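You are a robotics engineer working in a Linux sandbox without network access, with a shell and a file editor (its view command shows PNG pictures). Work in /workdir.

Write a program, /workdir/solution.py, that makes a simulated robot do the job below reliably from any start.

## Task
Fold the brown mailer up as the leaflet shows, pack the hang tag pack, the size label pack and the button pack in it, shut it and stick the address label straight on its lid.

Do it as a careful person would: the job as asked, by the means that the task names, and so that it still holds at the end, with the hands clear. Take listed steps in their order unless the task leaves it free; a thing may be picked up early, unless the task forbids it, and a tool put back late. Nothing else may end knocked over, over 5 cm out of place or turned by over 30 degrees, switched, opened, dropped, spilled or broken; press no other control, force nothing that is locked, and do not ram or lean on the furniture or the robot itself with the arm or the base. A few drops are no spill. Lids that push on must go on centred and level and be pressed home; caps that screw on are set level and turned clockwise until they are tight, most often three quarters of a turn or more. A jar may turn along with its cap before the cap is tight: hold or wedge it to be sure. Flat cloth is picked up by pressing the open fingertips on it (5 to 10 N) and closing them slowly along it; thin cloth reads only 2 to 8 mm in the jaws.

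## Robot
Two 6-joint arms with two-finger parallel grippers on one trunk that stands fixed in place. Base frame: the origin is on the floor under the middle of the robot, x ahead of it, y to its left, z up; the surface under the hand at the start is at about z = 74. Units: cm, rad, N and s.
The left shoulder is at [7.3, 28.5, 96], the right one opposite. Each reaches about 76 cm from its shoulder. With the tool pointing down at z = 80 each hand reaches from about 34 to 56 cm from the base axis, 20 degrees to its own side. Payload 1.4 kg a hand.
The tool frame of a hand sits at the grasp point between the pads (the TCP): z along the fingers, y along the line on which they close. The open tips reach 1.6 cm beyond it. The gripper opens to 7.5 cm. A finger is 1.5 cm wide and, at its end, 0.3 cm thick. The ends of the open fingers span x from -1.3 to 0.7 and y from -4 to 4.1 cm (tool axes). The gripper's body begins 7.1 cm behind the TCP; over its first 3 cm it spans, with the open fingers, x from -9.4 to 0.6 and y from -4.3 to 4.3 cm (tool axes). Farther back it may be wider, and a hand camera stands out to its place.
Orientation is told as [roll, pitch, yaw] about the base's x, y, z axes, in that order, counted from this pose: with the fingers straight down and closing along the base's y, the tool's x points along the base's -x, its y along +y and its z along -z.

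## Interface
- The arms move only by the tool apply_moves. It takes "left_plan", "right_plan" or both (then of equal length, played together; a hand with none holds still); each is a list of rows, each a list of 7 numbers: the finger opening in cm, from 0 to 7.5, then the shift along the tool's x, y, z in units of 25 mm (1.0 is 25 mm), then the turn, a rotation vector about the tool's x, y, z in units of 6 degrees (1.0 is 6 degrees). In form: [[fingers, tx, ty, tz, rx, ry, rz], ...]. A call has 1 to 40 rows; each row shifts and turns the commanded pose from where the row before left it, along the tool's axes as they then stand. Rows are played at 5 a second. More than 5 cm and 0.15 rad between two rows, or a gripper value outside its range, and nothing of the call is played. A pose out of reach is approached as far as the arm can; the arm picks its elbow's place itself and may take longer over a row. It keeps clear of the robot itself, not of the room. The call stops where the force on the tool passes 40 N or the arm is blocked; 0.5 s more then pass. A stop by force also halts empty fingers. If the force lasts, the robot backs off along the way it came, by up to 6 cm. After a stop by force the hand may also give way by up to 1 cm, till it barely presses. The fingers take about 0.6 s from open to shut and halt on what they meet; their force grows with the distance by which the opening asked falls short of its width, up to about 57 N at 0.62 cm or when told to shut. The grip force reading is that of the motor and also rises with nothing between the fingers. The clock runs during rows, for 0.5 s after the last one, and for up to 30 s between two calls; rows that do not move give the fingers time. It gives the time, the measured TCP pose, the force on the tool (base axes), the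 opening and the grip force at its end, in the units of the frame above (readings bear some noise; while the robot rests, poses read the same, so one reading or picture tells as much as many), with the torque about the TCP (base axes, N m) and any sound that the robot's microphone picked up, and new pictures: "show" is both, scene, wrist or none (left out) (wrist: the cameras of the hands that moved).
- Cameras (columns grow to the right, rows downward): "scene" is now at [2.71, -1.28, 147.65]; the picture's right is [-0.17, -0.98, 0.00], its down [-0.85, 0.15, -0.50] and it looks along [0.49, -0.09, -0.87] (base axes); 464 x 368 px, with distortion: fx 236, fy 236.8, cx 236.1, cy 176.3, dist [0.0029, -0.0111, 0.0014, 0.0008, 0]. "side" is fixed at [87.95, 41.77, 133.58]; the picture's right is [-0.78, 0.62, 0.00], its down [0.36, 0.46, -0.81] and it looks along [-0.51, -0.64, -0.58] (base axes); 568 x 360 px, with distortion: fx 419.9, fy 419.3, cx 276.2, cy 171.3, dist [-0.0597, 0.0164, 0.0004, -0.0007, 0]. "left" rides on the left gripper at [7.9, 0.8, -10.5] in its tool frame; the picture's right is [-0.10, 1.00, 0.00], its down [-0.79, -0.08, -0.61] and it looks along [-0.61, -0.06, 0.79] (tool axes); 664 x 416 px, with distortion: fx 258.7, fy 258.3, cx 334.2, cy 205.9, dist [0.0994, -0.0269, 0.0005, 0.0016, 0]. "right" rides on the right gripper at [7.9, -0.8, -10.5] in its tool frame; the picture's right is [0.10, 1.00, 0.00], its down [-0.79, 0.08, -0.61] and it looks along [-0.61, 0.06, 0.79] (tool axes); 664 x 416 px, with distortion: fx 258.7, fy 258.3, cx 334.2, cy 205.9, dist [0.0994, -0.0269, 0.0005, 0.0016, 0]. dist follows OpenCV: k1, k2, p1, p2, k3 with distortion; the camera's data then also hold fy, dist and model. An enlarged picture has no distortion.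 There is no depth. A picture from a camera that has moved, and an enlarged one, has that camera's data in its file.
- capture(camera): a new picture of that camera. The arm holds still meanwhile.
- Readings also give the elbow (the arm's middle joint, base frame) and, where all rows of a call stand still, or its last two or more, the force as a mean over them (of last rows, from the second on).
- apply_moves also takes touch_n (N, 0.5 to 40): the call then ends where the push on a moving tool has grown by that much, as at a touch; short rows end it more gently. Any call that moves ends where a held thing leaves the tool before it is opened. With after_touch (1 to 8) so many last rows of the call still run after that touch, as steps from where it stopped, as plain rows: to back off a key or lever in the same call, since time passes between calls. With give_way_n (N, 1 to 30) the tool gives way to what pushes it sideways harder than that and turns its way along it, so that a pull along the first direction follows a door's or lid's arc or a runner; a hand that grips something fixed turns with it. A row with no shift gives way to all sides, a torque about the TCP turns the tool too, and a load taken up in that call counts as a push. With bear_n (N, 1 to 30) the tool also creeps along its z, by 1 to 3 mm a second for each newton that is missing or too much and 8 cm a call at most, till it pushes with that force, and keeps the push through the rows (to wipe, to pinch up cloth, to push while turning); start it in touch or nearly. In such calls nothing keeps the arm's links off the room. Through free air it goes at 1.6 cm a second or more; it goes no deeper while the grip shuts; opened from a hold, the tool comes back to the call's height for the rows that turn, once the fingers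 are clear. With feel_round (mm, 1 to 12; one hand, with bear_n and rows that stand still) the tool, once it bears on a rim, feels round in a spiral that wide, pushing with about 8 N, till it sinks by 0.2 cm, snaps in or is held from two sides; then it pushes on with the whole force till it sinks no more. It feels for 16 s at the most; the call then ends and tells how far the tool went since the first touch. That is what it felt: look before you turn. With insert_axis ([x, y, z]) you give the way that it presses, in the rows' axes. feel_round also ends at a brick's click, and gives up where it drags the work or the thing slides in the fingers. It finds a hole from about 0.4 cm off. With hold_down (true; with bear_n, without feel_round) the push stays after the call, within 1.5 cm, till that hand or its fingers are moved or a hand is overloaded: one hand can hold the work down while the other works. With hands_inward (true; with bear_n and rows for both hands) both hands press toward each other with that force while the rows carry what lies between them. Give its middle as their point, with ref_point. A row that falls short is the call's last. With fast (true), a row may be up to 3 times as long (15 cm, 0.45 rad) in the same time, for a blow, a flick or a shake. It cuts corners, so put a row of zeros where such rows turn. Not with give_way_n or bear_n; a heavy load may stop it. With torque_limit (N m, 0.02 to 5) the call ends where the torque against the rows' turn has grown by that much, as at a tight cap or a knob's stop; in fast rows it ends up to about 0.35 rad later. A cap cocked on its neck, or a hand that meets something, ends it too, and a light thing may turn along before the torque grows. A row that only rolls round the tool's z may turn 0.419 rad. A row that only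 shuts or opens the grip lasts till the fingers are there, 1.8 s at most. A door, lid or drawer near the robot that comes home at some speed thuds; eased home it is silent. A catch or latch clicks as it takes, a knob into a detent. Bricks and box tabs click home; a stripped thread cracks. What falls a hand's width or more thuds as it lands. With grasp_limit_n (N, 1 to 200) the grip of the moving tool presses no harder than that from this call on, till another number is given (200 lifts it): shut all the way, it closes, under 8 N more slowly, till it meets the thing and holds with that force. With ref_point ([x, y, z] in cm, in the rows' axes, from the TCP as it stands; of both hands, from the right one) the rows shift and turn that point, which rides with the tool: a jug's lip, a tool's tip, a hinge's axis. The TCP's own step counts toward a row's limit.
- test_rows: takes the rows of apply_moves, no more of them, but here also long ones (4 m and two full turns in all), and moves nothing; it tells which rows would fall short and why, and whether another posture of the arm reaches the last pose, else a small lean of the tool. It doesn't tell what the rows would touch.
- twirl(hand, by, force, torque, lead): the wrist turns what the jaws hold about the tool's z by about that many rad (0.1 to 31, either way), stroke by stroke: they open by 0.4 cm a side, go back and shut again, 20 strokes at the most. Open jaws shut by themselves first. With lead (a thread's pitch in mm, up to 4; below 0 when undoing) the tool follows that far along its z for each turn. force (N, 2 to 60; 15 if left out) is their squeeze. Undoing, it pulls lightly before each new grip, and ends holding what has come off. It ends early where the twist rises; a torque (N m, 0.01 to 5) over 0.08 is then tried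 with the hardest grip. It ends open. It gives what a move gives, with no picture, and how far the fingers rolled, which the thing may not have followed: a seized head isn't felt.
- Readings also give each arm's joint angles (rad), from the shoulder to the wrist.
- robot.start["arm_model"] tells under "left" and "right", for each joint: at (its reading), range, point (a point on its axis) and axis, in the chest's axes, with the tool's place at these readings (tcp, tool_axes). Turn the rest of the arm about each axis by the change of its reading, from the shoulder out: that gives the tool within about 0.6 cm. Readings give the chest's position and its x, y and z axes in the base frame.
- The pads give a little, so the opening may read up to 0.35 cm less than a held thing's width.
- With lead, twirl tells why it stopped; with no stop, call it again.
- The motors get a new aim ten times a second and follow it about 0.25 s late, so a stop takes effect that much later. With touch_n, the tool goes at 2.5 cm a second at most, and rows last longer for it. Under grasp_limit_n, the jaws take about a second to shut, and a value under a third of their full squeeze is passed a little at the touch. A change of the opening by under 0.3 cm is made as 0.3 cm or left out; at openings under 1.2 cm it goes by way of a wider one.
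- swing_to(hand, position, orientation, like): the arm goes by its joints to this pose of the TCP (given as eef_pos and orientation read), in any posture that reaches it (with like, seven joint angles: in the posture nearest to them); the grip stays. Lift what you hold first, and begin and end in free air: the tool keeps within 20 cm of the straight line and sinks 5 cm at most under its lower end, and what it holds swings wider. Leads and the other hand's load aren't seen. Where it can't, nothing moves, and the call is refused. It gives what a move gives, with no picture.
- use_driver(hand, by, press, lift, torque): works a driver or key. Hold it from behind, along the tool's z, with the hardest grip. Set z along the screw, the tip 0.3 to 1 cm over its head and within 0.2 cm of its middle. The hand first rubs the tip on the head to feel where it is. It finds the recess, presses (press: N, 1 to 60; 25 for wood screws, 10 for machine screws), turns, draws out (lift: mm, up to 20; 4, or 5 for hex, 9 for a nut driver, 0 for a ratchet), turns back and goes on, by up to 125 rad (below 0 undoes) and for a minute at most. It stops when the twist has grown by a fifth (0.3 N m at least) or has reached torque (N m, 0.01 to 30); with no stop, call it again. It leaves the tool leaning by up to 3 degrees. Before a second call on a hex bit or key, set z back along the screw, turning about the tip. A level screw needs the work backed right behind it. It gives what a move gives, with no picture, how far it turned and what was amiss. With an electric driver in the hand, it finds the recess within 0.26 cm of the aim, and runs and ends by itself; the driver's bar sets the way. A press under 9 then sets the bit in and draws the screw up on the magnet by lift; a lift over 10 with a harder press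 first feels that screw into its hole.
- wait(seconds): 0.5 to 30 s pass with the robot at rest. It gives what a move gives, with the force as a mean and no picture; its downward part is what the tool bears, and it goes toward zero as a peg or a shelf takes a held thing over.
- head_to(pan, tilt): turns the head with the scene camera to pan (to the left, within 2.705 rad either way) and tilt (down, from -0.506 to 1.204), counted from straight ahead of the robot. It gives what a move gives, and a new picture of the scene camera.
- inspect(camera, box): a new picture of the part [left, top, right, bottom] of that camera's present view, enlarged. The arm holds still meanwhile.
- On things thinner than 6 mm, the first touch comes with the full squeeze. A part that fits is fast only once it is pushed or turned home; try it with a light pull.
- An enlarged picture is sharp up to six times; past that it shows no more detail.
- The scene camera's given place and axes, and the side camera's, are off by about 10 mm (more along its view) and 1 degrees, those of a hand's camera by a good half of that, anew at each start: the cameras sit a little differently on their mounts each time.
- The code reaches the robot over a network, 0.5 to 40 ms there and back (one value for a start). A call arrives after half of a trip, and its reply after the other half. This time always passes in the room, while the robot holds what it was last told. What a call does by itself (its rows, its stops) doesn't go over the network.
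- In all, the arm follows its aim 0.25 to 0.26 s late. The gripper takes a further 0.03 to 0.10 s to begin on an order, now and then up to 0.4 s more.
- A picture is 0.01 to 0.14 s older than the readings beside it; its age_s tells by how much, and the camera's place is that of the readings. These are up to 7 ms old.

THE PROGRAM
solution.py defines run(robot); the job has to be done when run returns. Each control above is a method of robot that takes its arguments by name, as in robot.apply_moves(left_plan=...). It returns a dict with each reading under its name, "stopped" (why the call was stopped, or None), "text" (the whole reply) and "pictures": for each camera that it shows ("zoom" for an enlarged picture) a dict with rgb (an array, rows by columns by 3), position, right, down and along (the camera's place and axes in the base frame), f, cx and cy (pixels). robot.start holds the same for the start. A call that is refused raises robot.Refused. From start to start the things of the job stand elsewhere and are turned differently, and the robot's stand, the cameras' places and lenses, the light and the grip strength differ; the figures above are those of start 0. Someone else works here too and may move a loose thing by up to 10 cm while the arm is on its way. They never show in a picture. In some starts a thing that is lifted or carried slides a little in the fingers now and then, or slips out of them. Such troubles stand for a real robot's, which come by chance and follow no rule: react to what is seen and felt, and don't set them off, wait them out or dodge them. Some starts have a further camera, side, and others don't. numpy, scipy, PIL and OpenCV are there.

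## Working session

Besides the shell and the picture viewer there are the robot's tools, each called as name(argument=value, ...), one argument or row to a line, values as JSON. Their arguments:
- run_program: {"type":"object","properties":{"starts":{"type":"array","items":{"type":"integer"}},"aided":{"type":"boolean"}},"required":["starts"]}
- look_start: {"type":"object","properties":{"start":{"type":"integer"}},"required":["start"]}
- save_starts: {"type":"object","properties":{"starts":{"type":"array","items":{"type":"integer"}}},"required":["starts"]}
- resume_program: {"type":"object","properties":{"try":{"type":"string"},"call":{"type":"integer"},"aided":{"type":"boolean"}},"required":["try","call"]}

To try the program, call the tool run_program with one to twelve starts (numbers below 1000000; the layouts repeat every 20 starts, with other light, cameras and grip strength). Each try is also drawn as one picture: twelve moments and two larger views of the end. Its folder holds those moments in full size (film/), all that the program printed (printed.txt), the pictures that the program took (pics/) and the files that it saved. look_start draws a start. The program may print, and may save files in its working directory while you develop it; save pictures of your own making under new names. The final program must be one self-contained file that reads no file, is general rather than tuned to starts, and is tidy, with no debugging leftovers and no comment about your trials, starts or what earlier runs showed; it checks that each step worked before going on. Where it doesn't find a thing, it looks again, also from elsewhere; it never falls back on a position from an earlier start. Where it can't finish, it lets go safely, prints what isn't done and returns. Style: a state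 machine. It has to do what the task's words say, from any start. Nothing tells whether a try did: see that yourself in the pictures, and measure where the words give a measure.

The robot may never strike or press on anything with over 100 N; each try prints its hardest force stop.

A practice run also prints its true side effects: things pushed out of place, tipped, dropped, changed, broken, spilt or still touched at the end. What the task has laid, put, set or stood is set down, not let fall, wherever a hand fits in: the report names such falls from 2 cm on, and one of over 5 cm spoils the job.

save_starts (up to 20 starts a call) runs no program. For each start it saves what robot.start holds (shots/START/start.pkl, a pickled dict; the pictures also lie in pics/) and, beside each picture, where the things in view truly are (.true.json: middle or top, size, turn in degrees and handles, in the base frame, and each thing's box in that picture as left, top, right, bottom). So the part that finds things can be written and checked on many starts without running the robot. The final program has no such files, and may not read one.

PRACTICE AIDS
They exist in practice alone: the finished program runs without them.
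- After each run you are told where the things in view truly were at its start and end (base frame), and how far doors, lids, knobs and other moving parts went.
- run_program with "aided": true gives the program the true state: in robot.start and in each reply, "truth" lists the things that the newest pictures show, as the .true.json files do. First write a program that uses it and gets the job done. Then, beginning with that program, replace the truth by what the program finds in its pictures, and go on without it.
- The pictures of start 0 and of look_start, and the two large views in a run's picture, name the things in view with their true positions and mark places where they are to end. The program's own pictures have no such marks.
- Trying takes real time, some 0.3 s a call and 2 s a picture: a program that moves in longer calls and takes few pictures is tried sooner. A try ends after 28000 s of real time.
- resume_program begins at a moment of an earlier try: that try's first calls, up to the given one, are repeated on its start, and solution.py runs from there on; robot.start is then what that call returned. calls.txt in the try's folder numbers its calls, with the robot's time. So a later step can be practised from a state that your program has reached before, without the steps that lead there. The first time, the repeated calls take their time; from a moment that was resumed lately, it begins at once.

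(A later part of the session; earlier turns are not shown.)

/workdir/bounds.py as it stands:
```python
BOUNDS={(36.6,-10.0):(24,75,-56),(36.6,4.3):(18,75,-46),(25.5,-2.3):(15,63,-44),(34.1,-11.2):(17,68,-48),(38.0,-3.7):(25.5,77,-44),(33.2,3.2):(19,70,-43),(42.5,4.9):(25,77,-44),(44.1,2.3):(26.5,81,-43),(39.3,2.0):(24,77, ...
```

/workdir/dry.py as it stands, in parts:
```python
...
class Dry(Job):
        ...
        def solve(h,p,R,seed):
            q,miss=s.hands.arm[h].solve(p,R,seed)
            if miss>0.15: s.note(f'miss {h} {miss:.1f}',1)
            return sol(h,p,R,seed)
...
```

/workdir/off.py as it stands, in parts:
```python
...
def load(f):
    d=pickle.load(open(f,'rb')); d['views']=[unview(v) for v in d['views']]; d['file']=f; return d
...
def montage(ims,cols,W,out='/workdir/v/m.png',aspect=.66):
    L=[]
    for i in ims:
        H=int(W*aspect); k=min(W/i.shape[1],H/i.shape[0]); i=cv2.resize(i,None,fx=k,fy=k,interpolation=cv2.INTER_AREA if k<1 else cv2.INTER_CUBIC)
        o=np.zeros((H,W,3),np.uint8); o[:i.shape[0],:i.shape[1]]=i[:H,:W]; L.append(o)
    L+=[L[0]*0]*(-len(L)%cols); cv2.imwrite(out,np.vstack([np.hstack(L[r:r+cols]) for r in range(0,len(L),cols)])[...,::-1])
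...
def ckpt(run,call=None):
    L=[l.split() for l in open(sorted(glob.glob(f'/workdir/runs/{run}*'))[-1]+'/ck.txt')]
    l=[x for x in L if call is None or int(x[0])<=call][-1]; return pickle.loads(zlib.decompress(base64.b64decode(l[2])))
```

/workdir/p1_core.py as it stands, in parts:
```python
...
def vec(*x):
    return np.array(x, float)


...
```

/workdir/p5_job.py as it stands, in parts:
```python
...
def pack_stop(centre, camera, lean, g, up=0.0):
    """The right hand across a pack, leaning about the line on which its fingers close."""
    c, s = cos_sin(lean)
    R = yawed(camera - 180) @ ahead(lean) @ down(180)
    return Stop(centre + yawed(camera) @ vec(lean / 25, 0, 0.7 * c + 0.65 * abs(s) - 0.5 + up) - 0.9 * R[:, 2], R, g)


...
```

```bash
cd /workdir && cat dev.py | head -80; for s in 123 125 126 128 130; do echo == $s; grep -n -A12 -m1 "shut_lid" runs/117_start$s/log.txt | cut -c1-220; done
```

```text
# ---------------------------------------------------------------- DEV ONLY
import sys, pickle, base64, zlib, time, traceback
np.set_printoptions(precision=2, suppress=True, linewidth=200)
LOG = open('log.txt', 'w', buffering=1)
def log(*a): LOG.write(' '.join(map(str, a)) + '\n')
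def short(n): return ''.join(w[0] for w in n.split()) if ' ' in n else n
def keyof(n): return n.replace('brown mailer ', '').replace(' wall top', ' top').replace(' wall', '').replace(' flap', '').replace('lid wing', 'wing')
def packed_view(v): return dict(png=cv2.imencode('.png', v.rgb)[1], p=v.p, R=v.R, focal=v.focal, middle=v.middle, lens=v.lens, white=v.white)
class Counting:
    def __init__(s, r): s._r = r; s.n = 0; s.start = r.start; s.Refused = r.Refused; s.truth = {}; s.t = 0
    def __getattr__(s, k):
        f = getattr(s._r, k)
        def g(**kw):
            if k == 'apply_moves' and globals().get('TESTROWS', 1):
                P = {a: b for a, b in kw.items() if a.endswith('_plan')}
                if max(np.abs(np.array(b)[:, 1:]).max() for b in P.values()) > 0.02:
                    t = s._r.test_rows(**P)['text']; s.n += 1
                    if 'short' in t: log('   SHORT', s.n, sys._getframe(3).f_code.co_name, sys._getframe(4).f_code.co_name, re.sub(r'row (\d+)(, \d+)*', r'r\1', t).replace('\n', ' ')[:150])
            s.n += 1; r = f(**kw); s.t = r.get('time_s', s.t)
            if r.get('stopped'): log('   STOP', s.n, r['stopped'][:260])
            if r.get('pictures'): s.truth.update({t['name']: t for t in r.get('truth', [])})
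            for l in r.get('text', '').split('\n'):
                if any(w in l.lower() for w in ('sound', 'heard', 'click', 'thud', 'microph')): log('   SOUND', s.n, l[:90])
            return r
        return g
class Dev(Job):
    def __init__(s, robot):
        ck = globals().get('CKPT'); robot = Counting(robot); s.gauge = None; s.saved = 0
        if not ck or robot.start['time_s'] < 1: Job.__init__(s, robot); return
        d = min((pickle.loads(zlib.decompress(base64.b64decode(c))) for c in ck), key=lambda d: abs(d['hands']['last']['time_s'] - robot.start['time_s']) + abs(vec(*d['hands']['last']['right_eef_pos']) - robot.start['right_eef_pos']).sum())
        s.holding = {}; s.__dict__.update(d['job']); s.robot = robot; robot.n = d['n']; s.state = State[s.state]; s.held = {h: (n, Stop(*x)) for h, (n, x) in s.held.items()}; s.holding = {h: Stop(*x) for h, x in s.holding.items()}
        log('RESUME', d['n'], d['hands']['last']['time_s'], robot.start['time_s'])
        s.hands = object.__new__(Hands); s.hands.__dict__.update(d['hands']); s.hands.robot = robot; s.hands.arm = {}
        for h in SIDE: a = s.hands.arm[h] = object.__new__(Arm); a.__dict__.update(d['arm'][h])
    def ck(s):
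        H = {k: v for k, v in s.hands.__dict__.items() if k not in ('robot', 'arm')}; H['last'] = {k: v for k, v in H['last'].items() if k not in ('pictures', 'truth')}
        J = {k: v for k, v in s.__dict__.items() if k not in ('robot', 'hands')}; J['state'] = s.state.name; J['holding'] = {h: tuple(x) for h, x in s.holding.items()}; J['held'] = {h: (n, tuple(x)) for h, (n, x) in s.held.items()}
        d = dict(job=J, hands=H, arm={h: a.__dict__ for h, a in s.hands.arm.items()}, n=s.robot.n)
        open('ck.txt', 'a').write(f"{s.robot.n} {s.state.name} " + base64.b64encode(zlib.compress(pickle.dumps(d))).decode() + '\n')
    def save(s, tag, views, **more):
        s.saved += 1
        pickle.dump(dict(tag=tag, n=s.robot.n, views=[packed_view(v) for v in views], truth=dict(s.robot.truth), gauge=s.gauge, **more), open(f'd{s.robot.n:04d}_{tag}.pkl', 'wb'))
    def st(s, tag, *hs, part=TIP):
        for h in hs or SIDE:
            p, R = s.hands.pose(h); c, Rc = s.hands.goal(h); B = yawed(s.yaw)
            log('  ', s.robot.n, tag, h[0], 'tip', s.where(h, part), 'e', (p + R @ part - c - Rc @ part) @ B, 'er %.0f' % np.degrees(np.linalg.norm(rotvec(R @ Rc.T))), 'f', (s.hands.force(h) @ B).round(1), 'read', (vec(*s.hands.last[h + '_contact_force']) @ B).round(0), 'g', s.hands.width(h))
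    def zoom(s, cam='side', p=(0, 0, 5), rad=14):
        if cam not in s.robot.start['pictures'] and cam == 'side' and not globals().get('CKPT'): cam = 'scene'
        v = View(s.robot.capture(camera=cam)['pictures'][cam], vec(0, 0)); P = s.world(p); x, y = v.pixels(P); r = v.focal[0] * rad / np.linalg.norm(P - v.p); rx = r * v.size[0] / v.size[1]
        s.robot.inspect(camera=cam, box=[int(max(0, x - rx)), int(max(0, y - r)), int(min(v.size[0], x + rx)), int(min(v.size[1], y + r))])
    def set_gauge(s):
        t = s.robot.truth['brown mailer']; s.gauge = vec(*t['centre'][:2], 74), s.centre.copy(), wrap(s.yaw - t['yaw'] - 90)
    def gauged(s, p, yaw):
        t0, c0, dy = s.gauge
        return c0 + yawed(dy) @ (vec(*p) - t0), wrap(yaw + 90 + dy)
== 123
99:- 731 shut_lid
100-  TR 738 shut_lid lid=1.3 tuck=33.4 back=90.0 box [42.5 -5.4] -3 0 | r g=5.40 gf=0 tip=[ 6.68  1.56 21.92] f=[ 1.  0. -1.] read=[2. 2. 1.]
101-  TR 740 shut_lid lid=36.3 tuck=57.1 back=91.2 box [42.5 -5.4] -3 0 | r g=5.40 gf=0 tip=[-1.46  1.28 15.66] f=[ 0.  0. -2.] read=[-1.  1.  3.]
102-  TR 742 shut_lid lid=51.9 tuck=82.8 back=90.9 box [42.5 -5.4] -3 0 | r g=5.45 gf=2 tip=[-2.3   1.13 10.83] f=[ 4.  0. -4.] read=[-5. -0.  3.]
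103-  TR 744 shut_lid lid=82.8 tuck=72.2 back=89.5 box [42.5 -5.5] -3 0 | r g=5.42 gf=1 tip=[-3.43  1.13  6.78] f=[ 6.  0. -3.] read=[-5. -3.  4.]
104-  TR 746 shut_lid lid=87.6 tuck=29.5 back=90.7 box [42.5 -5.5] -3 0 | r g=5.35 gf=0 tip=[-4.23  1.25  6.91] f=[  1.   0. -16.] read=[ 0.  2. 16.]
105-  TR 748 shut_lid lid=51.5 tuck=35.2 back=90.7 box [42.5 -5.5] -3 0 | r g=5.40 gf=0 tip=[-2.77  1.56 14.53] f=[ 0. -0.  2.] read=[-4. -2. -2.]
106-  LOOK 757 t=1101 [42.6 -5.5] -3  | pred lid=91 tuck=88 | front=89 back=92 lid=51 tuck=35 lfe=90 lbe=90 lo=90 lt=78 li=102 lw=94 rfe=90 rbe=90 ro=90 rt=83 ri=96 rw=94 | share 0.95
107-- 757 shut_lid
108-  TR 764 shut_lid lid=51.4 tuck=35.2 back=90.7 box [42.5 -5.5] -3 0 | r g=5.40 gf=0 tip=[-4.    1.49 15.21] f=[ 0.  0. -0.] read=[-2. -3. -0.]
109-  TR 766 shut_lid lid=55.5 tuck=44.6 back=90.3 box [42.5 -5.5] -3 0 | r g=5.40 gf=0 tip=[-2.68  1.5  13.07] f=[ 1. -0. -1.] read=[-4. -2.  0.]
110-  TR 768 shut_lid lid=60.6 tuck=42.6 back=89.4 box [42.5 -5.5] -3 0 | r g=5.40 gf=0 tip=[ 1.24  1.56 11.13] f=[ 0.  0. -1.] read=[-1. -0. -0.]
111-  TR 770 shut_lid lid=84.8 tuck=42.4 back=90.9 box [42.5 -5.5] -3 0 | r g=5.40 gf=0 tip=[0.03 1.42 8.47] f=[-1.  0. -1.] read=[1. 1. 1.]
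== 125
99:- 732 shut_lid
100-  TR 739 shut_lid lid=1.6 tuck=34.8 back=90.0 box [42.1 -5.4] -4 0 | r g=5.39 gf=0 tip=[ 6.25  1.6  21.69] f=[-0. -0. -0.] read=[-3. -3. -2.]
101-  TR 741 shut_lid lid=34.3 tuck=63.6 back=91.2 box [42.1 -5.4] -4 0 | r g=5.39 gf=0 tip=[-1.37  1.45 15.65] f=[ 1.  0. -2.] read=[-0.  1.  3.]
102-  TR 743 shut_lid lid=48.5 tuck=96.5 back=91.1 box [42.1 -5.4] -4 0 | r g=5.42 gf=2 tip=[-1.78  1.31 10.83] f=[ 3.  0. -4.] read=[-3. -1.  4.]
103-  TR 745 shut_lid lid=71.9 tuck=91.7 back=90.9 box [42.1 -5.4] -4 0 | r g=5.48 gf=5 tip=[-3.07  1.23  7.62] f=[ 7.  1. -5.] read=[-4.  1.  6.]
104-  TR 747 shut_lid lid=87.0 tuck=39.1 back=91.2 box [42.1 -5.4] -4 0 | r g=5.37 gf=0 tip=[-3.81  1.39  6.85] f=[  0.  -0. -15.] read=[-1.  2. 15.]
105-  TR 749 shut_lid lid=49.4 tuck=42.7 back=91.2 box [42.1 -5.4] -4 0 | r g=5.39 gf=0 tip=[-2.72  1.41 14.66] f=[-0. -0.  1.] read=[-5. -4. -1.]
106-  LOOK 758 t=1100 [42.1 -5.4] -4  | pred lid=91 tuck=88 | front=89 back=93 lid=49 tuck=43 lfe=90 lbe=90 lo=90 lt=78 li=101 lw=93 rfe=90 rbe=90 ro=90 rt=77 ri=102 rw=93 | share 0.97
107-- 758 shut_lid
108-  TR 765 shut_lid lid=49.4 tuck=42.7 back=90.9 box [42.1 -5.4] -4 0 | r g=5.39 gf=0 tip=[-3.65  1.4  15.36] f=[ 0.  0. -1.] read=[-2. -1.  0.]
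109-  TR 767 shut_lid lid=50.5 tuck=51.0 back=90.8 box [42.1 -5.4] -4 0 | r g=5.39 gf=0 tip=[-2.82  1.44 13.59] f=[ 1. -0. -1.] read=[-2. -2.  0.]
110-  TR 769 shut_lid lid=57.5 tuck=81.0 back=87.8 box [42.1 -5.4] -4 0 | r g=5.42 gf=2 tip=[-1.47  1.36 11.31] f=[ 5.  0. -3.] read=[-6. -0.  3.]
111-  TR 771 shut_lid lid=82.0 tuck=74.8 back=88.4 box [42.1 -5.4] -4 0 | r g=5.42 gf=2 tip=[-3.07  1.36  7.61] f=[ 7.  0. -4.] read=[-5.  1.  4.]
== 126
103:- 745 shut_lid
104-  TR 752 shut_lid lid=1.2 tuck=32.6 back=90.4 box [41.9 -4.6] 0 0 | r g=5.41 gf=0 tip=[ 6.52  1.63 21.83] f=[ 0. -0. -0.] read=[-1. -1.  0.]
105-  TR 754 shut_lid lid=36.3 tuck=60.3 back=91.2 box [41.9 -4.6] 0 0 | r g=5.41 gf=0 tip=[-1.52  1.33 15.51] f=[ 0.  0. -2.] read=[-0.  0.  3.]
106-  TR 756 shut_lid lid=51.0 tuck=84.7 back=91.0 box [41.9 -4.6] 0 0 | r g=5.44 gf=2 tip=[-2.21  1.18 10.93] f=[ 4.  0. -4.] read=[-4. -1.  4.]
107-  TR 758 shut_lid lid=83.8 tuck=68.4 back=90.0 box [41.9 -4.6] 0 0 | r g=5.42 gf=2 tip=[-3.48  0.95  6.87] f=[ 6.  0. -3.] read=[-2.  1.  4.]
108-  TR 760 shut_lid lid=87.7 tuck=29.3 back=90.7 box [41.9 -4.6] 0 0 | r g=5.38 gf=0 tip=[-4.35  1.27  6.93] f=[  1.   0. -16.] read=[-0.  4. 18.]
109-  TR 762 shut_lid lid=51.6 tuck=36.2 back=90.7 box [41.9 -4.6] 0 0 | r g=5.41 gf=0 tip=[-2.65  1.7  15.16] f=[ 1. -0. -1.] read=[-3. -2. -1.]
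110-  LOOK 771 t=1125 [42.  -4.6] -0  | pred lid=91 tuck=88 | front=91 back=93 lid=52 tuck=36 lfe=90 lbe=90 lo=90 lt=78 li=102 lw=95 rfe=90 rbe=90 ro=90 rt=75 ri=104 rw=94 | share 0.95 WRONG rt=82/75
111-- 771 shut_lid
112-  TR 778 shut_lid lid=51.6 tuck=36.2 back=90.7 box [41.9 -4.6] 0 0 | r g=5.41 gf=0 tip=[-3.85  1.52 15.36] f=[ 0. -0. -0.] read=[1. 2. 0.]
113-  TR 780 shut_lid lid=54.9 tuck=45.3 back=90.5 box [41.9 -4.6] 0 0 | r g=5.41 gf=0 tip=[-2.73  1.34 13.16] f=[ 1. -0. -1.] read=[-2. -1. -1.]
114-  TR 782 shut_lid lid=65.7 tuck=44.0 back=88.6 box [41.9 -4.6] 0 0 | r g=5.42 gf=2 tip=[-0.96  1.23 11.24] f=[ 4.  0. -3.] read=[-3. -2.  2.]
115-  TR 784 shut_lid lid=88.4 tuck=37.6 back=88.6 box [41.9 -4.6] 0 0 | r g=5.42 gf=1 tip=[-2.4   0.75  8.14] f=[ 7.  1. -5.] read=[-3.  1.  4.]
== 128
145:- 974 shut_lid
146-  TR 981 shut_lid lid=1.3 tuck=35.1 back=90.0 box [42.9 -6. ] 1 0 | r g=5.39 gf=0 tip=[ 6.49  1.51 21.88] f=[ 0. -0. -1.] read=[3. 3. 1.]
147-  TR 983 shut_lid lid=36.7 tuck=59.6 back=91.2 box [42.9 -6. ] 1 0 | r g=5.39 gf=0 tip=[-1.56  1.4  15.48] f=[-0.  0. -2.] read=[0. 1. 2.]
148-  TR 985 shut_lid lid=50.8 tuck=88.8 back=90.9 box [42.9 -6. ] 1 0 | r g=5.42 gf=2 tip=[-2.09  1.25 10.85] f=[ 4.  0. -4.] read=[-3. -2.  3.]
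149-  TR 987 shut_lid lid=78.8 tuck=82.2 back=89.8 box [42.9 -6. ] 2 0 | r g=5.44 gf=3 tip=[-3.3   1.2   7.08] f=[ 6.  0. -4.] read=[-4.  2.  4.]
150-  TR 989 shut_lid lid=87.2 tuck=33.4 back=91.1 box [42.9 -6. ] 2 0 | r g=5.36 gf=0 tip=[-4.12  1.31  6.96] f=[  1.   0. -16.] read=[-2.  1. 16.]
151-  TR 991 shut_lid lid=50.5 tuck=38.4 back=91.1 box [42.9 -6. ] 2 0 | r g=5.39 gf=0 tip=[-2.56  1.69 14.62] f=[0. 0. 1.] read=[-4. -3. -2.]
152-  LOOK 1000 t=1448 [43. -6.] 1  | pred lid=91 tuck=88 | front=89 back=92 lid=50 tuck=38 lfe=90 lbe=90 lo=90 lt=89 li=90 lw=92 rfe=90 rbe=90 ro=90 rt=77 ri=102 rw=93 | share 0.94 WRONG lt=82/89 li=98/90
153-- 1000 shut_lid
154-  TR 1007 shut_lid lid=50.4 tuck=38.4 back=90.9 box [42.9 -6. ] 2 0 | r g=5.39 gf=0 tip=[-3.85  1.63 15.27] f=[ 0.  0. -0.] read=[-2. -0. -0.]
155-  TR 1009 shut_lid lid=53.0 tuck=48.5 back=90.7 box [42.9 -6. ] 2 0 | r g=5.41 gf=0 tip=[-2.74  1.56 13.28] f=[ 1. -0. -1.] read=[-4. -2. -0.]
156-  TR 1011 shut_lid lid=63.2 tuck=53.6 back=88.1 box [42.9 -6. ] 2 0 | r g=5.42 gf=2 tip=[-1.69  1.52 11.26] f=[ 6. -0. -3.] read=[-4. -0.  3.]
157-  TR 1013 shut_lid lid=86.9 tuck=53.6 back=88.4 box [43.5 -6. ] 4 0 | r g=5.42 gf=1 tip=[-2.66  1.16  7.63] f=[ 6.  0. -3.] read=[-4.  1.  4.]
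== 130
101:- 740 shut_lid
102-  TR 747 shut_lid lid=1.3 tuck=33.2 back=90.3 box [42.5 -3.1] -4 0 | r g=5.41 gf=0 tip=[ 6.8   1.68 21.85] f=[ 0.  0. -1.] read=[-2. -2. -1.]
103-  TR 749 shut_lid lid=38.4 tuck=58.2 back=91.2 box [42.5 -3.1] -4 0 | r g=5.41 gf=0 tip=[-1.61  1.3  15.3 ] f=[ 0.  0. -1.] read=[-0. -0.  3.]
104-  TR 751 shut_lid lid=52.3 tuck=82.5 back=91.0 box [42.5 -3.1] -4 0 | r g=5.45 gf=2 tip=[-2.31  1.2  10.83] f=[ 5.  1. -4.] read=[-6. -3.  2.]
105-  TR 753 shut_lid lid=83.9 tuck=68.0 back=90.3 box [42.5 -3.1] -4 0 | r g=5.43 gf=1 tip=[-3.55  0.9   6.84] f=[ 6.  1. -3.] read=[-4.  0.  4.]
106-  TR 755 shut_lid lid=87.6 tuck=29.8 back=90.7 box [42.5 -3.1] -4 0 | r g=5.36 gf=0 tip=[-4.4   1.31  6.87] f=[  1.   0. -16.] read=[-3.  1. 16.]
107-  TR 757 shut_lid lid=51.8 tuck=35.0 back=90.7 box [42.5 -3.1] -4 0 | r g=5.41 gf=0 tip=[-2.66  1.72 15.16] f=[ 0. -0. -1.] read=[2. 4. 2.]
108-  LOOK 766 t=1115 [42.5 -3.3] -5  | pred lid=91 tuck=88 | front=89 back=93 lid=52 tuck=35 lfe=90 lbe=90 lo=90 lt=86 li=94 lw=92 rfe=90 rbe=90 ro=90 rt=77 ri=102 rw=91 | share 0.96
109-- 766 shut_lid
110-  TR 773 shut_lid lid=51.5 tuck=35.0 back=90.7 box [42.5 -3.1] -4 0 | r g=5.41 gf=0 tip=[-3.91  1.56 15.44] f=[-0. -0. -0.] read=[-1. -2. -2.]
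111-  TR 775 shut_lid lid=56.0 tuck=43.4 back=90.3 box [42.5 -3.1] -4 0 | r g=5.41 gf=1 tip=[-2.35  1.36 13.15] f=[ 1.  0. -1.] read=[-3. -4.  0.]
112-  TR 777 shut_lid lid=62.0 tuck=42.1 back=89.2 box [42.5 -3.2] -4 0 | r g=5.41 gf=0 tip=[ 1.21  1.28 11.06] f=[ 0. -0. -1.] read=[-3. -2.  0.]
113-  TR 779 shut_lid lid=86.8 tuck=41.0 back=90.8 box [42.5 -3.2] -4 0 | r g=5.38 gf=0 tip=[-0.18  1.15  8.27] f=[-0.  0. -1.] read=[1. 0. 2.]
```

```bash
cd /workdir && cut -c1-230 runs/117_start121/log.txt | head -50; ls runs/117_start121 runs/117_start121/pics | head -100 | tr '\n' ' '
```

```text
gauge (array([36.6,  4.3, 74. ]), array([37.37,  5.08, 74.  ]), np.float64(0.3063774176177958)) bounds 20.0 -43.5 75.0 (18, 75, -46)
cal right 0.97 [ 0.3  0.5 -0.3  2.5  0.4  4. ]
cal left 0.99 [-0.7  0.8 -0.4 -0.  -0.9  0.6]
   label (array([50.01, 28.11, 81.59]), np.float64(-16.438051718423313)) (array([50.15, 28.15, 81.5 ]), np.float64(-16.693622582382204))
   packs htp [ 55. -17.] 172 slp [ 42. -35.] 138 bp [ 59. -31.] 171
- 90 shift_pack hang tag pack
- 90 take_pack hang tag pack 172.20139339683612 0
PRINT While putting the blank in its place: the hang tag pack is not where it was
- 93 recover
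   STOP 96 stopped in row 1 (right hand): the force on the tool passed its limit at 40 N (the readings are from after the stop); the commanded pose is now the measured one
PRINT While freeing the right hand: stopped in row 1 (right hand): the force on the tool passed its limit at 40 N (the readings are from after the stop); the commanded pose is now the measured one
  LOOK 104 t=121 [37.4  5.1] 3  | pred base=0 front=0 back=0 lid=0 | lw=2 | share 0.94
   packs htp [ 55. -17.] 172 slp [ 42. -35.] 138 bp [ 59. -31.] 171
- 114 shift_pack hang tag pack
- 114 take_pack hang tag pack 172.1958808065363 0
PRINT While putting the blank in its place: the right hand was held back on its way
- 116 recover
   STOP 119 stopped in row 1 (right hand): the force on the tool passed its limit at 40 N (the readings are from after the stop); the commanded pose is now the measured one
PRINT While freeing the right hand: stopped in row 1 (right hand): the force on the tool passed its limit at 40 N (the readings are from after the stop); the commanded pose is now the measured one
  LOOK 127 t=151 [37.4  5.1] 3  | pred base=0 front=1 back=-1 lid=0 | lw=2 rw=2 | share 0.94
   packs htp [ 55. -17.] 172 slp [ 42. -35.] 138 bp [ 59. -31.] 171
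- 137 shift_pack hang tag pack
- 137 take_pack hang tag pack 172.21785857599653 0
PRINT While putting the blank in its place: the right hand was held back on its way
- 139 recover
   STOP 143 stopped in row 1 (right hand): the force on the tool passed its limit at 40 N (the readings are from after the stop); the commanded pose is now the measured one
PRINT While freeing the right hand: stopped in row 1 (right hand): the force on the tool passed its limit at 40 N (the readings are from after the stop); the commanded pose is now the measured one
  LOOK 151 t=181 [37.4  5.1] 3  | pred base=0 front=1 back=-1 lid=1 | lw=2 | share 0.94
   packs htp [ 55. -17.] 172 slp [ 42. -35.] 138 bp [ 59. -31.] 171
- 161 shift_pack hang tag pack
- 161 take_pack hang tag pack 172.1954985686784 0
PRINT While putting the blank in its place: the hang tag pack is not where it was
- 164 recover
   STOP 168 stopped in row 10 (right hand): the arm was blocked; the commanded pose is now the measured one
PRINT While freeing the right hand: stopped in row 10 (right hand): the arm was blocked; the commanded pose is now the measured one
  LOOK 176 t=212 [37.4  5. ] 3  | pred base=0 front=1 back=-1 lid=0 |  | share 0.94
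   packs htp [ 55. -17.] 172 slp [ 42. -35.] 138 bp [ 59. -31.] 171
- 186 shift_pack hang tag pack
- 186 take_pack hang tag pack 172.19843791701638 0
PRINT While putting the blank in its place: the hang tag pack is not where it was
- 189 recover
   STOP 193 stopped in row 10 (right hand): the arm was blocked; the commanded pose is now the measured one
PRINT While freeing the right hand: stopped in row 10 (right hand): the arm was blocked; the commanded pose is now the measured one
  LOOK 201 t=242 [37.4  5. ] 3  | pred base=0 front=-0 back=-1 lid=0 | rw=2 | share 0.94
   packs htp [ 55. -17.] 172 slp [ 42. -35.] 138 bp [ 59. -31.] 171
- 211 shift_pack hang tag pack
- 211 take_pack hang tag pack 172.2047801285146 0
PRINT While putting the blank in its place: the right hand was held back on its way
- 213 recover
   STOP 217 stopped in row 1 (right hand): the force on the tool passed its limit at 40 N (the readings are from after the stop); the commanded pose is now the measured one
runs/117_start121: calls.txt ck.txt d0104_look.pkl d0127_look.pkl d0151_look.pkl d0176_look.pkl d0201_look.pkl d0225_look.pkl d0250_look.pkl d0274_look.pkl d0298_look.pkl d0322_look.pkl d0347_look.pkl d0372_look.pkl film film.png log.txt pics printed.txt solution.py  runs/117_start121/pics: 000_left.json 000_left.png 000_right.json 000_right.png 000_scene.json 000_scene.png 000_side.json 000_side.png 005_scene.json 005_scene.png 006_zoom.json 006_zoom.png 007_scene.json 007_scene.png 008_zoom.json 008_zoom.png 011_right.json 011_right.png 015_right.json 015_right.png 018_right.json 018_right.png 022_right.json 022_right.png 026_right.json 026_right.png 029_right.json 029_right.png 033_right.json 033_right.png 037_right.json 037_right.png 040_right.json 040_right.png 044_right.json 044_right.png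 047_right.json 047_right.png 051_scene.json 051_scene.png 052_zoom.json 052_zoom.png 055_left.json 055_left.png 059_left.json 059_left.png 062_left.json 062_left.png 066_left.json 066_left.png 070_left.json 070_left.png 073_left.json 073_left.png 077_left.json 077_left.png 081_left.json 081_left.png 084_left.json 084_left.png 088_left.json 088_left.png 091_left.json 091_left.png 095_scene.json 095_scene.png 096_zoom.json 096_zoom.png 097_scene.json 097_scene.png 098_zoom.json 098_zoom.png 099_scene.json 099_scene.png 100_zoom.json 100_zoom.png 101_scene.json 
```

```bash
cd /workdir && sed -n 1,404p p2_see.py | grep -n "^def \|^class \|^[A-Z_, ]* = " ; sed -n '/^class Pack/,$p' p2_see.py; cat off.py
```

```text
4:def both_sides(half):
8:def panel_table():
34:PANELS = panel_table()
35:CARD, WALL_TOP, LID_TOP = 0.3, 6.65, 6.4
36:GRID, GRID_ORIGIN = 20, vec(22, 30)      # cells per cm, and the base's middle, in maps of the flat blank
39:def panel_frames(folds):
50:def outline_map():
60:def filled(outline, spacing):
69:OUTLINE = outline_map()
70:PANEL_POINTS = {name: filled(outline, 1.2) for name, (*_, outline) in PANELS.items()}
75:CARD_TINT = vec(0.43, 0.19)              # ln(R/B) and ln(R/G), over those of the table
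78:def sample(image, xy):
84:class View:
125:        K = np.array([[self.focal[0], 0, self.middle[0]], [0, self.focal[1], self.middle[1]], [0, 0, 1]])
155:def rim_miss(rays, p, R, centre, yaw):
157:    B = yawed(yaw)
164:def finger_ends(g):
169:def find_finger_ends(views, guesses):
182:def mounted(mount, errors):
187:def fit_arm(arm, shots, mount, width, centre, yaw):
210:def search_blank(view):
227:def head_pose(view, errors):
231:def fit_blank(view, centre, yaw, with_head):
253:class Pack(NamedTuple):
258:PACKS = {"hang tag pack": Pack(vec(9, 4.5, 1.7), vec(0.235, 0.335)),
261:LABEL, FEEDER, FEEDER_BEHIND = vec(8, 6, 0), vec(11.8, 12, 7.5), 4.4
262:LABEL_GRIP = 2.8                         # from the label's middle to where the fingertips hold it
265:def level_grid(xs, ys, z):
269:def top_view(view, spots):
277:def tint_match(tint, wanted):
285:def without_print(image, pixels):
289:def search_pattern(evidence, grid, yaws, pattern, least):
303:def fit_outline(view, evidence, corners_of, start, spread):
335:def search_pack(view, name):
346:def fit_pack(view, name, centre, yaw):
354:def whiteness(view, point):
360:def search_label(view):
374:def fit_label(view, centre, heading):
380:def fit_hanging_label(view, grip, axes):
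391:def table_bounds(view):
class Pack(NamedTuple):
    size: np.ndarray
    tint: np.ndarray


PACKS = {"hang tag pack": Pack(vec(9, 4.5, 1.7), vec(0.235, 0.335)),
         "size label pack": Pack(vec(8, 4.5, 1.7), vec(0.86, 0.14)),
         "button pack": Pack(vec(7, 4.2, 1.7), vec(-0.055, -0.305))}
LABEL, FEEDER, FEEDER_BEHIND = vec(8, 6, 0), vec(11.8, 12, 7.5), 4.4
LABEL_GRIP = 2.8                         # from the label's middle to where the fingertips hold it


def level_grid(xs, ys, z):
    return np.stack(np.meshgrid(xs, ys, [z], indexing="ij"), -1)[:, :, 0]


def top_view(view, spots):
    """Brightness over the table's and tint on a level grid; what is not in the picture is black."""
    pixels, shown = view.pixels(spots), view.shows(spots)
    light, tint = sample(view.light, pixels), sample(view.tint, pixels)
    plain = light[shown & (np.abs(tint) < 0.08).all(-1)]
    return np.where(shown, light - (np.percentile(plain, 70) if len(plain) else 5), -3), tint * shown[..., None]


def tint_match(tint, wanted):
    """1 where the tint is the wanted one, -1 where it is nearer to that of the table or the card."""
    def off(usual, low, high):
        return np.linalg.norm(tint - np.clip(tint @ usual / (usual @ usual), low, high)[..., None] * usual, axis=-1)

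    return np.clip((np.minimum(off(CARD_TINT, 0, 1.2), 0.2) - off(wanted, 0.75, 1.5)) / 0.08, -1, 1).astype(np.float32)


def without_print(image, pixels):
    return cv2.morphologyEx(image, cv2.MORPH_CLOSE, cv2.getStructuringElement(cv2.MORPH_ELLIPSE, (int(pixels) | 1,) * 2))


def search_pattern(evidence, grid, yaws, pattern, least):
    """The likeliest few places and turns at which the parts of a pattern, a function of place, fit a grid of half centimetres."""
    patch, scores, found = np.mgrid[-16:17, -16:17].transpose(1, 2, 0) / 2, [], []
    for yaw in yaws:
        weights = np.mean([part / np.abs(part).sum() for part in pattern(patch @ yawed(yaw)[:2, :2])], 0)
        scores.append(cv2.filter2D(evidence.astype(np.float32), -1, weights))
    scores = np.array(scores)
    while len(found) < 3 and scores.max() > least:
        turn, row, column = np.unravel_index(scores.argmax(), scores.shape)
        found.append((grid[row, column], float(yaws[turn])))
        scores[:, np.linalg.norm(grid - grid[row, column], axis=-1) < 5] = 0
    return found


def fit_outline(view, evidence, corners_of, start, spread):
    """Draws a convex thing's outline onto where the evidence for it ends; also gives the share of the outline that fits."""
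    x, prior, share = np.array(start, float), np.diag(1 / np.asarray(spread, float) ** 2), 0.0
    per_cm = view.focal[0] / np.linalg.norm(corners_of(x).mean(0) - view.p)
    for reach in (1.6, 1.6, 1.0, 0.7, 0.4, 0.3, 0.3):
        order = cv2.convexHull(view.pixels(corners_of(x)).astype(np.float32), returnPoints=False)[:, 0]
        along = np.linspace(0.08, 0.92, 12)[:, None, None]

        def outline(x):
            corners = corners_of(x)[order]
            return view.pixels(corners + along * (np.roll(corners, -1, 0) - corners)) / per_cm

        points, J = slopes(lambda x: outline(x).ravel(), x, [0.01] * len(x))
        points = points.reshape(len(along), -1, 2)
        sides = points[-1] - points[0]
        lengths = np.linalg.norm(sides, axis=1) + 1e-6
        out = np.broadcast_to(sides[:, ::-1] * (1, -1) / lengths[:, None], points.shape).reshape(-1, 2)
        offsets, points, lengths = np.linspace(-reach, reach, 25), points.reshape(-1, 2) * per_cm, np.tile(lengths, len(along))
        inside, outside = (sample(evidence, points[:, None] + (offsets * per_cm + pixel)[:, None] * out[:, None]) for pixel in (-1.5, 1.5))
        steps = (inside - outside) * ((points > 3) & (points < view.size - 4)).all(1)[:, None]
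        peaks = np.maximum(0, steps - 0.7 * steps.max(1)[:, None]) * np.exp(-(offsets / reach) ** 2)
        peaks *= abs(offsets - offsets[peaks.argmax(1), None]) < 0.3
        miss, strength = peaks @ offsets / (peaks.sum(1) + 1e-9), np.clip(steps.max(1) - 0.1, 0, 0.5)
        J, step = (J.reshape(-1, 2, len(x)) * out[..., None]).sum(1), 0 * x
        for _ in range(3):
            weight = lengths * strength / (1 + ((miss - J @ step) / (reach / 3)) ** 2) / 0.3 ** 2
            step = np.linalg.solve(J.T @ (J * weight[:, None]) + prior, J.T @ (weight * miss) + prior @ (start - x))
        x = x + step
        share = np.average((strength > 0.1) & (abs(miss) < 0.22), weights=lengths)
    return x, share


def search_pack(view, name):
    """Rough places and turns of what looks like a pack."""
    (size, tint), grid = PACKS[name], level_grid(np.arange(12, 88, 0.5), np.arange(-58, 26, 0.5), TABLE + 0.85)

    def pattern(places):
        beyond = (abs(places) - size[:2] / 2).max(-1)
        return 1.0 * (beyond < 0), -1.0 * ((beyond > 0.8) & (beyond < 2))

    return search_pattern(without_print(tint_match(top_view(view, grid)[1], tint), 3), grid, range(0, 180, 10), pattern, 0.35)


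def fit_pack(view, name, centre, yaw):
    """A pack's exact place and turn, if it is seen near these."""
    size, tint = PACKS[name]
    evidence = without_print(tint_match(view.tint, tint), 0.8 * view.focal[0] / np.linalg.norm(centre - view.p))
    x, share = fit_outline(view, evidence, lambda x: block(vec(*x[:2], centre[2]), x[2], size), (*centre[:2], yaw), (2, 2, 20))
    return (vec(*x[:2], centre[2]), x[2]) if share > 0.45 else None


def whiteness(view, point):
    """Evidence for the label near a point."""
    white = view.light - 1.5 * np.linalg.norm(view.tint, axis=-1)
    return without_print(white.astype(np.float32), 0.7 * view.focal[0] / np.linalg.norm(point - view.p))


def search_label(view):
    """Rough places and headings of what looks like the white label on its dark feeder."""
    grid = level_grid(np.arange(22, 85, 0.5), np.arange(-5, 50, 0.5), TABLE + FEEDER[2])

    def pattern(places):
        beyond = (abs(places) - LABEL[:2] / 2).max(-1)
        border = -1.0 * ((beyond > 0.4) & (beyond < 2) & (places[..., 0] > -1))
        return 1.0 * (beyond < -0.3), border * (places[..., 1] > 0), border * (places[..., 1] < 0), -1.0 * ((beyond > 0.4) & (beyond < 1.5))

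    light, tint = top_view(view, grid)
    evidence = np.clip((without_print(light.astype(np.float32), 3) + 0.3) / 0.25, -1, 1) * (light > -3) * (np.abs(tint) < 0.3).all(-1)
    return search_pattern(evidence, grid, range(-84, 85, 6), pattern, 0.5)


def fit_label(view, centre, heading):
    """The exact place and heading of the label, if it is seen lying level near these."""
    x, share = fit_outline(view, whiteness(view, centre), lambda x: block(x[:3], x[3], LABEL), (*centre, heading), (2, 2, 0.3, 20))
    return (x[:3], x[3]) if share > 0.6 else None


def fit_hanging_label(view, grip, axes):
    """How far the label is shifted sideways and turned in the fingers, from which it hangs along these axes; None if it is not seen."""
    def corners_of(x):
        along, across, twist, droop = x
        return grip + block(vec(LABEL_GRIP + along, across, 0), twist, LABEL) @ (axes @ ahead(-droop)).T

    start = np.zeros(4)
    x, share = fit_outline(view, whiteness(view, corners_of(start).mean(0)), corners_of, start, (0.7, 1, 12, 8))
    return x[1:3] if share > 0.45 else None


def table_bounds(view):
    """The table's front edge, the wall at its right edge, and points where the leaflet stands: the table is greener than all three."""
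    xs, ys = np.arange(10, 95, 0.5), np.arange(30, -70, -0.5)
    light, tint = top_view(view, level_grid(xs, ys, TABLE))
    tint = cv2.blur(tint.astype(np.float32), (3, 3))
    plain = (light > -0.9) & (abs(tint[..., 0] - 0.05) < 0.17) & (abs(tint[..., 1]) < 0.14)
    table = plain * np.clip((0.009 + tint[..., 0] / 2 - tint[..., 1]) / 0.008, -1, 1)
    wall = ys[table[(xs > 32) & (xs < 75)].sum(0).cumsum().argmax()]
    table = plain * np.clip((0.02 + tint[..., 0] / 4 - tint[..., 1]) / 0.01, -1, 1)
    front = xs[(table - 0.2 * (light < -1.2))[:, ys > wall + 3].sum(1)[::-1].cumsum()[::-1].argmax()]
    table = cv2.erode(plain.astype(np.uint8), np.ones((5, 5))) * np.clip((0.017 - tint[..., 1]) / 0.01, -1, 1)
    backs = xs[(cv2.blur(table + 0.02, (7, 1)) * (xs > 50)[:, None]).cumsum(0).argmax(0)]
    backs = cv2.medianBlur(backs.astype(np.float32)[None], 5)[0]
    return front, wall, np.c_[backs + 1, ys, 0 * ys][(ys > wall + 5) & (ys < 15)]
import pickle,glob,sys,time,json
for f in ('p1_core','p2_see','p2b_track','p3_bench','p4_fold','p5_job'): exec(compile(open(f'/workdir/{f}.py').read(),f+'.py','exec'))
np.set_printoptions(precision=2,suppress=True,linewidth=200)
def start(n): return pickle.load(open(f'/workdir/shots/{n}/start.pkl','rb'))
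def unview(d):
    v=View(dict(rgb=cv2.imdecode(d['png'],1),position=d['p'],right=d['R'][:,0],down=d['R'][:,1],along=d['R'][:,2],f=d['focal'][0],fy=d['focal'][1],cx=d['middle'][0],cy=d['middle'][1],dist=d['lens']),d['white']); return v
def load(f):
    d=pickle.load(open(f,'rb')); d['views']=[unview(v) for v in d['views']]; d['file']=f; return d
def gauged(g,p,yaw):
    t0,c0,dy=g; return c0+yawed(dy)@(vec(*p)-t0),wrap(yaw+90+dy)
def montage(ims,cols,W,out='/workdir/v/m.png',aspect=.66):
    L=[]
    for i in ims:
        H=int(W*aspect); k=min(W/i.shape[1],H/i.shape[0]); i=cv2.resize(i,None,fx=k,fy=k,interpolation=cv2.INTER_AREA if k<1 else cv2.INTER_CUBIC)
        o=np.zeros((H,W,3),np.uint8); o[:i.shape[0],:i.shape[1]]=i[:H,:W]; L.append(o)
    L+=[L[0]*0]*(-len(L)%cols); cv2.imwrite(out,np.vstack([np.hstack(L[r:r+cols]) for r in range(0,len(L),cols)])[...,::-1])
import zlib,base64
def ckpt(run,call=None):
    L=[l.split() for l in open(sorted(glob.glob(f'/workdir/runs/{run}*'))[-1]+'/ck.txt')]
    l=[x for x in L if call is None or int(x[0])<=call][-1]; return pickle.loads(zlib.decompress(base64.b64decode(l[2])))
```

```bash
cd /workdir && sed -n 100,112p runs/117_start121/calls.txt | cut -c1-200; ls runs/117_start121/pics | grep right.png | sed -n 13,20p; cat dry.py; python3 - <<'E'
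from off import *
d=ckpt('117_start121',90); a=object.__new__(Arm); a.__dict__.update(d['arm']['right']); print(a.limits)
c=vec(54.9,-17.4,74.85)
for lean in (0,10,20,30):
  for up in (0,6):
    s=pack_stop(c,172,lean,6.5,up); print(lean,up,a.solve(s.p,s.R,d['hands']['want']['right']))
print(d['job']['packs'])
E
```

```text
100 118.0 s swing_to
101 119.1 s head_to
102 119.2 s inspect
103 119.9 s apply_moves
104 120.7 s apply_moves
105 128.0 s apply_moves
106 128.8 s swing_to
107 130.9 s apply_moves
108 131.7 s swing_to
109 132.7 s head_to
110 132.8 s inspect
111 133.8 s head_to
112 133.9 s inspect
107_right.png
120_right.png
145_right.png
171_right.png
185_right.png
198_right.png
212_right.png
225_right.png
from off import *
from bounds import BOUNDS
import traceback
class Fake:
    class Refused(Exception): pass
    def __init__(s,n): s.start=start(n); s.n=0; s.rows=0; s.held=None
    def reply(s):
        H=s.job.hands; r=dict(s.start); r.update(text='click click',stopped=None)
        for h in SIDE:
            p,R=H.arm[h].chain(H.want[h])[:2]
            r[h+'_eef_pos']=p; r[h+'_orientation']=Rotation.from_matrix(R@down(180).T).as_euler('xyz'); r[h+'_joint angles']=np.insert(H.want[h],2,0); r[h+'_grip_width']=max(H.opening[h],s.held or 0)
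        s.n+=1; return r
    def apply_moves(s,**k): s.rows+=len(k.get('left_plan') or k['right_plan']); return s.reply()
    def swing_to(s,**k): return s.reply()
class Dry(Job):
    def __init__(s,n):
        r=Fake(n%20); r.job=s; Job.__init__(s,r); T={}; seed=n; n%=20
        for f in glob.glob(f'shots/{n}/pics/*.true.json'): T.update({t['name']:t for t in json.load(open(f))['things']})
        t=T['brown mailer']; s.centre=vec(*t['centre'][:2],74); s.yaw=t['yaw']+90
        s.packs={k:(vec(*T[k]['centre']),T[k]['yaw']) for k in PACKS}; s.label=vec(*T['address label']['centre']),T['address label']['yaw']+90
        f,l,w=BOUNDS[tuple(t['centre'][:2])]; s.table_front,s.wall,s.leaflet=f,w,np.linspace((l,-25,0),(l,25,0),40); s.state=State.PLACE; s.notes=[]
        if seed>=20:
            rg=np.random.default_rng(seed); s.packs={}
            for k in PACKS:
                while True:
                    c=vec(rg.uniform(max(22,f+5),min(l-4,70)),rg.uniform(w+6.5,-13),74.8); y=rg.uniform(-180,180)
                    if blank_gap(vec(*s.centre[:2],s.yaw),block(c,y,PACKS[k].size,1.5))>1.5 and all(np.linalg.norm(c-o[0])>10.5 for o in s.packs.values()): break
                s.packs[k]=c,y
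            s.first=dict(s.packs)
        sol=s.hands.solve
        def solve(h,p,R,seed):
            q,miss=s.hands.arm[h].solve(p,R,seed)
            if miss>0.15: s.note(f'miss {h} {miss:.1f}',1)
            return sol(h,p,R,seed)
        s.hands.solve=solve
        play=s.hands.play
        def pl(tracks,*a):
            for h,t in tracks.items():
                pr=min(s.hands.arm[h].platform_room(a_[0]+a_[1]) for a_ in t)
                if pr<2: s.note(f'PLAT {h} {pr:.1f}',1)
                j=max(np.abs(b[0]-a_[0]).max() for a_,b in zip(t,t[1:]))
                if j>0.6 and sys._getframe(1).f_code.co_name=='move': s.note(f'jump {h} {j:.1f}',1)
            return play(tracks,*a)
        s.hands.play=pl
        sw=s.hands.swing
        def swing(h,route,g):
            st=s.hands.want[h]; legs=[np.linspace(a,b,12)[1:] for a,b in zip([st]+route,route)]
            c=s.clearance(h,np.vstack(legs),g,s.obstacles()); c0=s.clearance(h,[st],g,s.obstacles()); c1=s.clearance(h,route[-1:],g,s.obstacles())
            if c<0.3: s.note(f'tight {h} {c:.1f} (start {c0:.1f} end {c1:.1f})',1)
            return sw(h,route,g)
        s.hands.swing=swing
    def note(s,t,k=0):
        names=[f.name for f in traceback.extract_stack() if f.filename[:2] in('p4','p5') and f.name not in('run',)]
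        t='/'.join(names[1:3] or names)+' '+t
        if not s.notes or s.notes[-1][:len(t)-4]!=t[:-4]: s.notes.append(t)
    def look(s,*c):
        for h in SIDE: s.travel(h,LOOKOUT[h])
    def find_packs(s,n): s.park()
    def find_label(s): s.park()
    def hand_view(s,h): pass
    def overview(s): pass
    def close_up(s,*a): pass
    def check_held(s,n): pass
    def in_box(s,*a): return True
    def label_on_lid(s,v): return 0,0
    def slide_blank(s,way): s.note(f'slide {way[0]} -> {way[-1]}'); Job.slide_blank(s,way)
    def shift_pack(s,n,way): r=Job.shift_pack(s,n,way); s.note(f'shift {n[:4]} {r} {s.packs[n][0][:2].round()}'); return r
    def draw_pack_in(s,n):
        r=Job.draw_pack_in(s,n); c,y=s.packs[n]
        if r: d=(s.hands.goal('right')[0]+s.hands.goal('right')[1]@TIP-c)*(1,1,0); s.packs[n]=c+7*unit(d),y; s.note('drawn')
        return r
    def recover(s): raise GiveUp('trouble')
import off
off.print=lambda *a: 'label lies' in str(a) or print(*a)
off.fit_pack=lambda v,n,c,y:(c,y); off.fit_label=lambda v,c,y:(c,y); off.fit_hanging_label=lambda *a:(0,0)
for n in map(int,sys.argv[1:]):
    t=time.process_time(); j=Dry(n); j.run(); print('==',n,j.state.name,j.centre,'calls',j.robot.n,'rows',j.robot.rows,'cpu %.0f'%(time.process_time()-t))
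    if j.state.name!='DONE': print(getattr(j,'first',''),j.packs,j.wall,j.table_front)
    print('    ','; '.join(k.replace('moved_to_place ','') for k in Counter(j.notes) if not any(w in k for w in ('crease_outer_wall/press_on tight','do_outer_walls tight','hold_back_up tight','do_side_walls tight','do_lid tight','slide ['))))
[[-2.58  3.02]
 [-1.54  2.06]
 [ 0.03  3.05]
 [-1.54  1.54]
 [ 0.03  3.11]
 [-2.06  2.06]]
0 0 (array([0.21, 1.26, 0.7 , 1.12, 1.57, 0.29]), 0.0)
0 6 (array([0.21, 1.22, 0.54, 1.32, 1.57, 0.29]), 0.0)
10 0 (array([0.24, 1.01, 1.18, 0.73, 1.63, 0.31]), 0.0)
10 6 (array([0.24, 0.92, 1.1 , 0.9 , 1.63, 0.31]), 0.0)
20 0 (array([0.27, 0.85, 1.5 , 0.4 , 1.71, 0.32]), 0.0)
20 6 (array([0.27, 0.74, 1.43, 0.58, 1.71, 0.32]), 0.0)
30 0 (array([0.3 , 0.74, 1.76, 0.09, 1.79, 0.32]), 0.0)
30 6 (array([0.3 , 0.61, 1.7 , 0.28, 1.79, 0.32]), 0.0)
{'hang tag pack': (array([ 55.33, -17.32,  74.85]), np.float64(172.20139339683612)), 'size label pack': (array([ 41.63, -35.33,  74.85]), np.float64(138.06016532147754)), 'button pack': (array([ 59.18, -31.05,  74.85]), np.float64(170.74423437662838))}
```

```bash
cd /workdir && python3 - <<'E'
from off import *
ims=[cv2.imread(f'runs/117_start121/pics/{n}.png')[...,::-1] for n in ('107_right','185_right','095_scene','000_side')]
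montage(ims,2,560)
for n in ('107_right','185_right'): print(json.load(open(f'runs/117_start121/pics/{n}.json')))
E
sed -n 88,98p runs/117_start121/calls.txt; cat runs/117_start121/printed.txt | tail -12 | cut -c1-400
```

```text
{'position': [46.33, -18.46, 91.45], 'right': [-0.0284, 0.9994, 0.0224], 'down': [0.7184, 0.0048, 0.6957], 'along': [0.695, 0.0359, -0.718], 'f': 258.7, 'cx': 334.2, 'cy': 205.9, 'fy': 258.3, 'dist': [0.0994, -0.0269, 0.0005, 0.0016, 0], 'model': 'radial', 'age_s': 0.049}
{'position': [46.5, -18.36, 91.63], 'right': [-0.0272, 0.9993, 0.0261], 'down': [0.7075, 0.0008, 0.7067], 'along': [0.7062, 0.0377, -0.7071], 'f': 258.7, 'cx': 334.2, 'cy': 205.9, 'fy': 258.3, 'dist': [0.0994, -0.0269, 0.0005, 0.0016, 0], 'model': 'radial', 'age_s': 0.046}
88 102.3 s inspect
89 103.3 s head_to
90 103.4 s inspect
91 106.7 s apply_moves
92 107.5 s swing_to
93 108.2 s apply_moves
94 109.0 s apply_moves
95 110.2 s apply_moves
96 111.6 s apply_moves
97 113.8 s apply_moves
98 114.5 s swing_to
```

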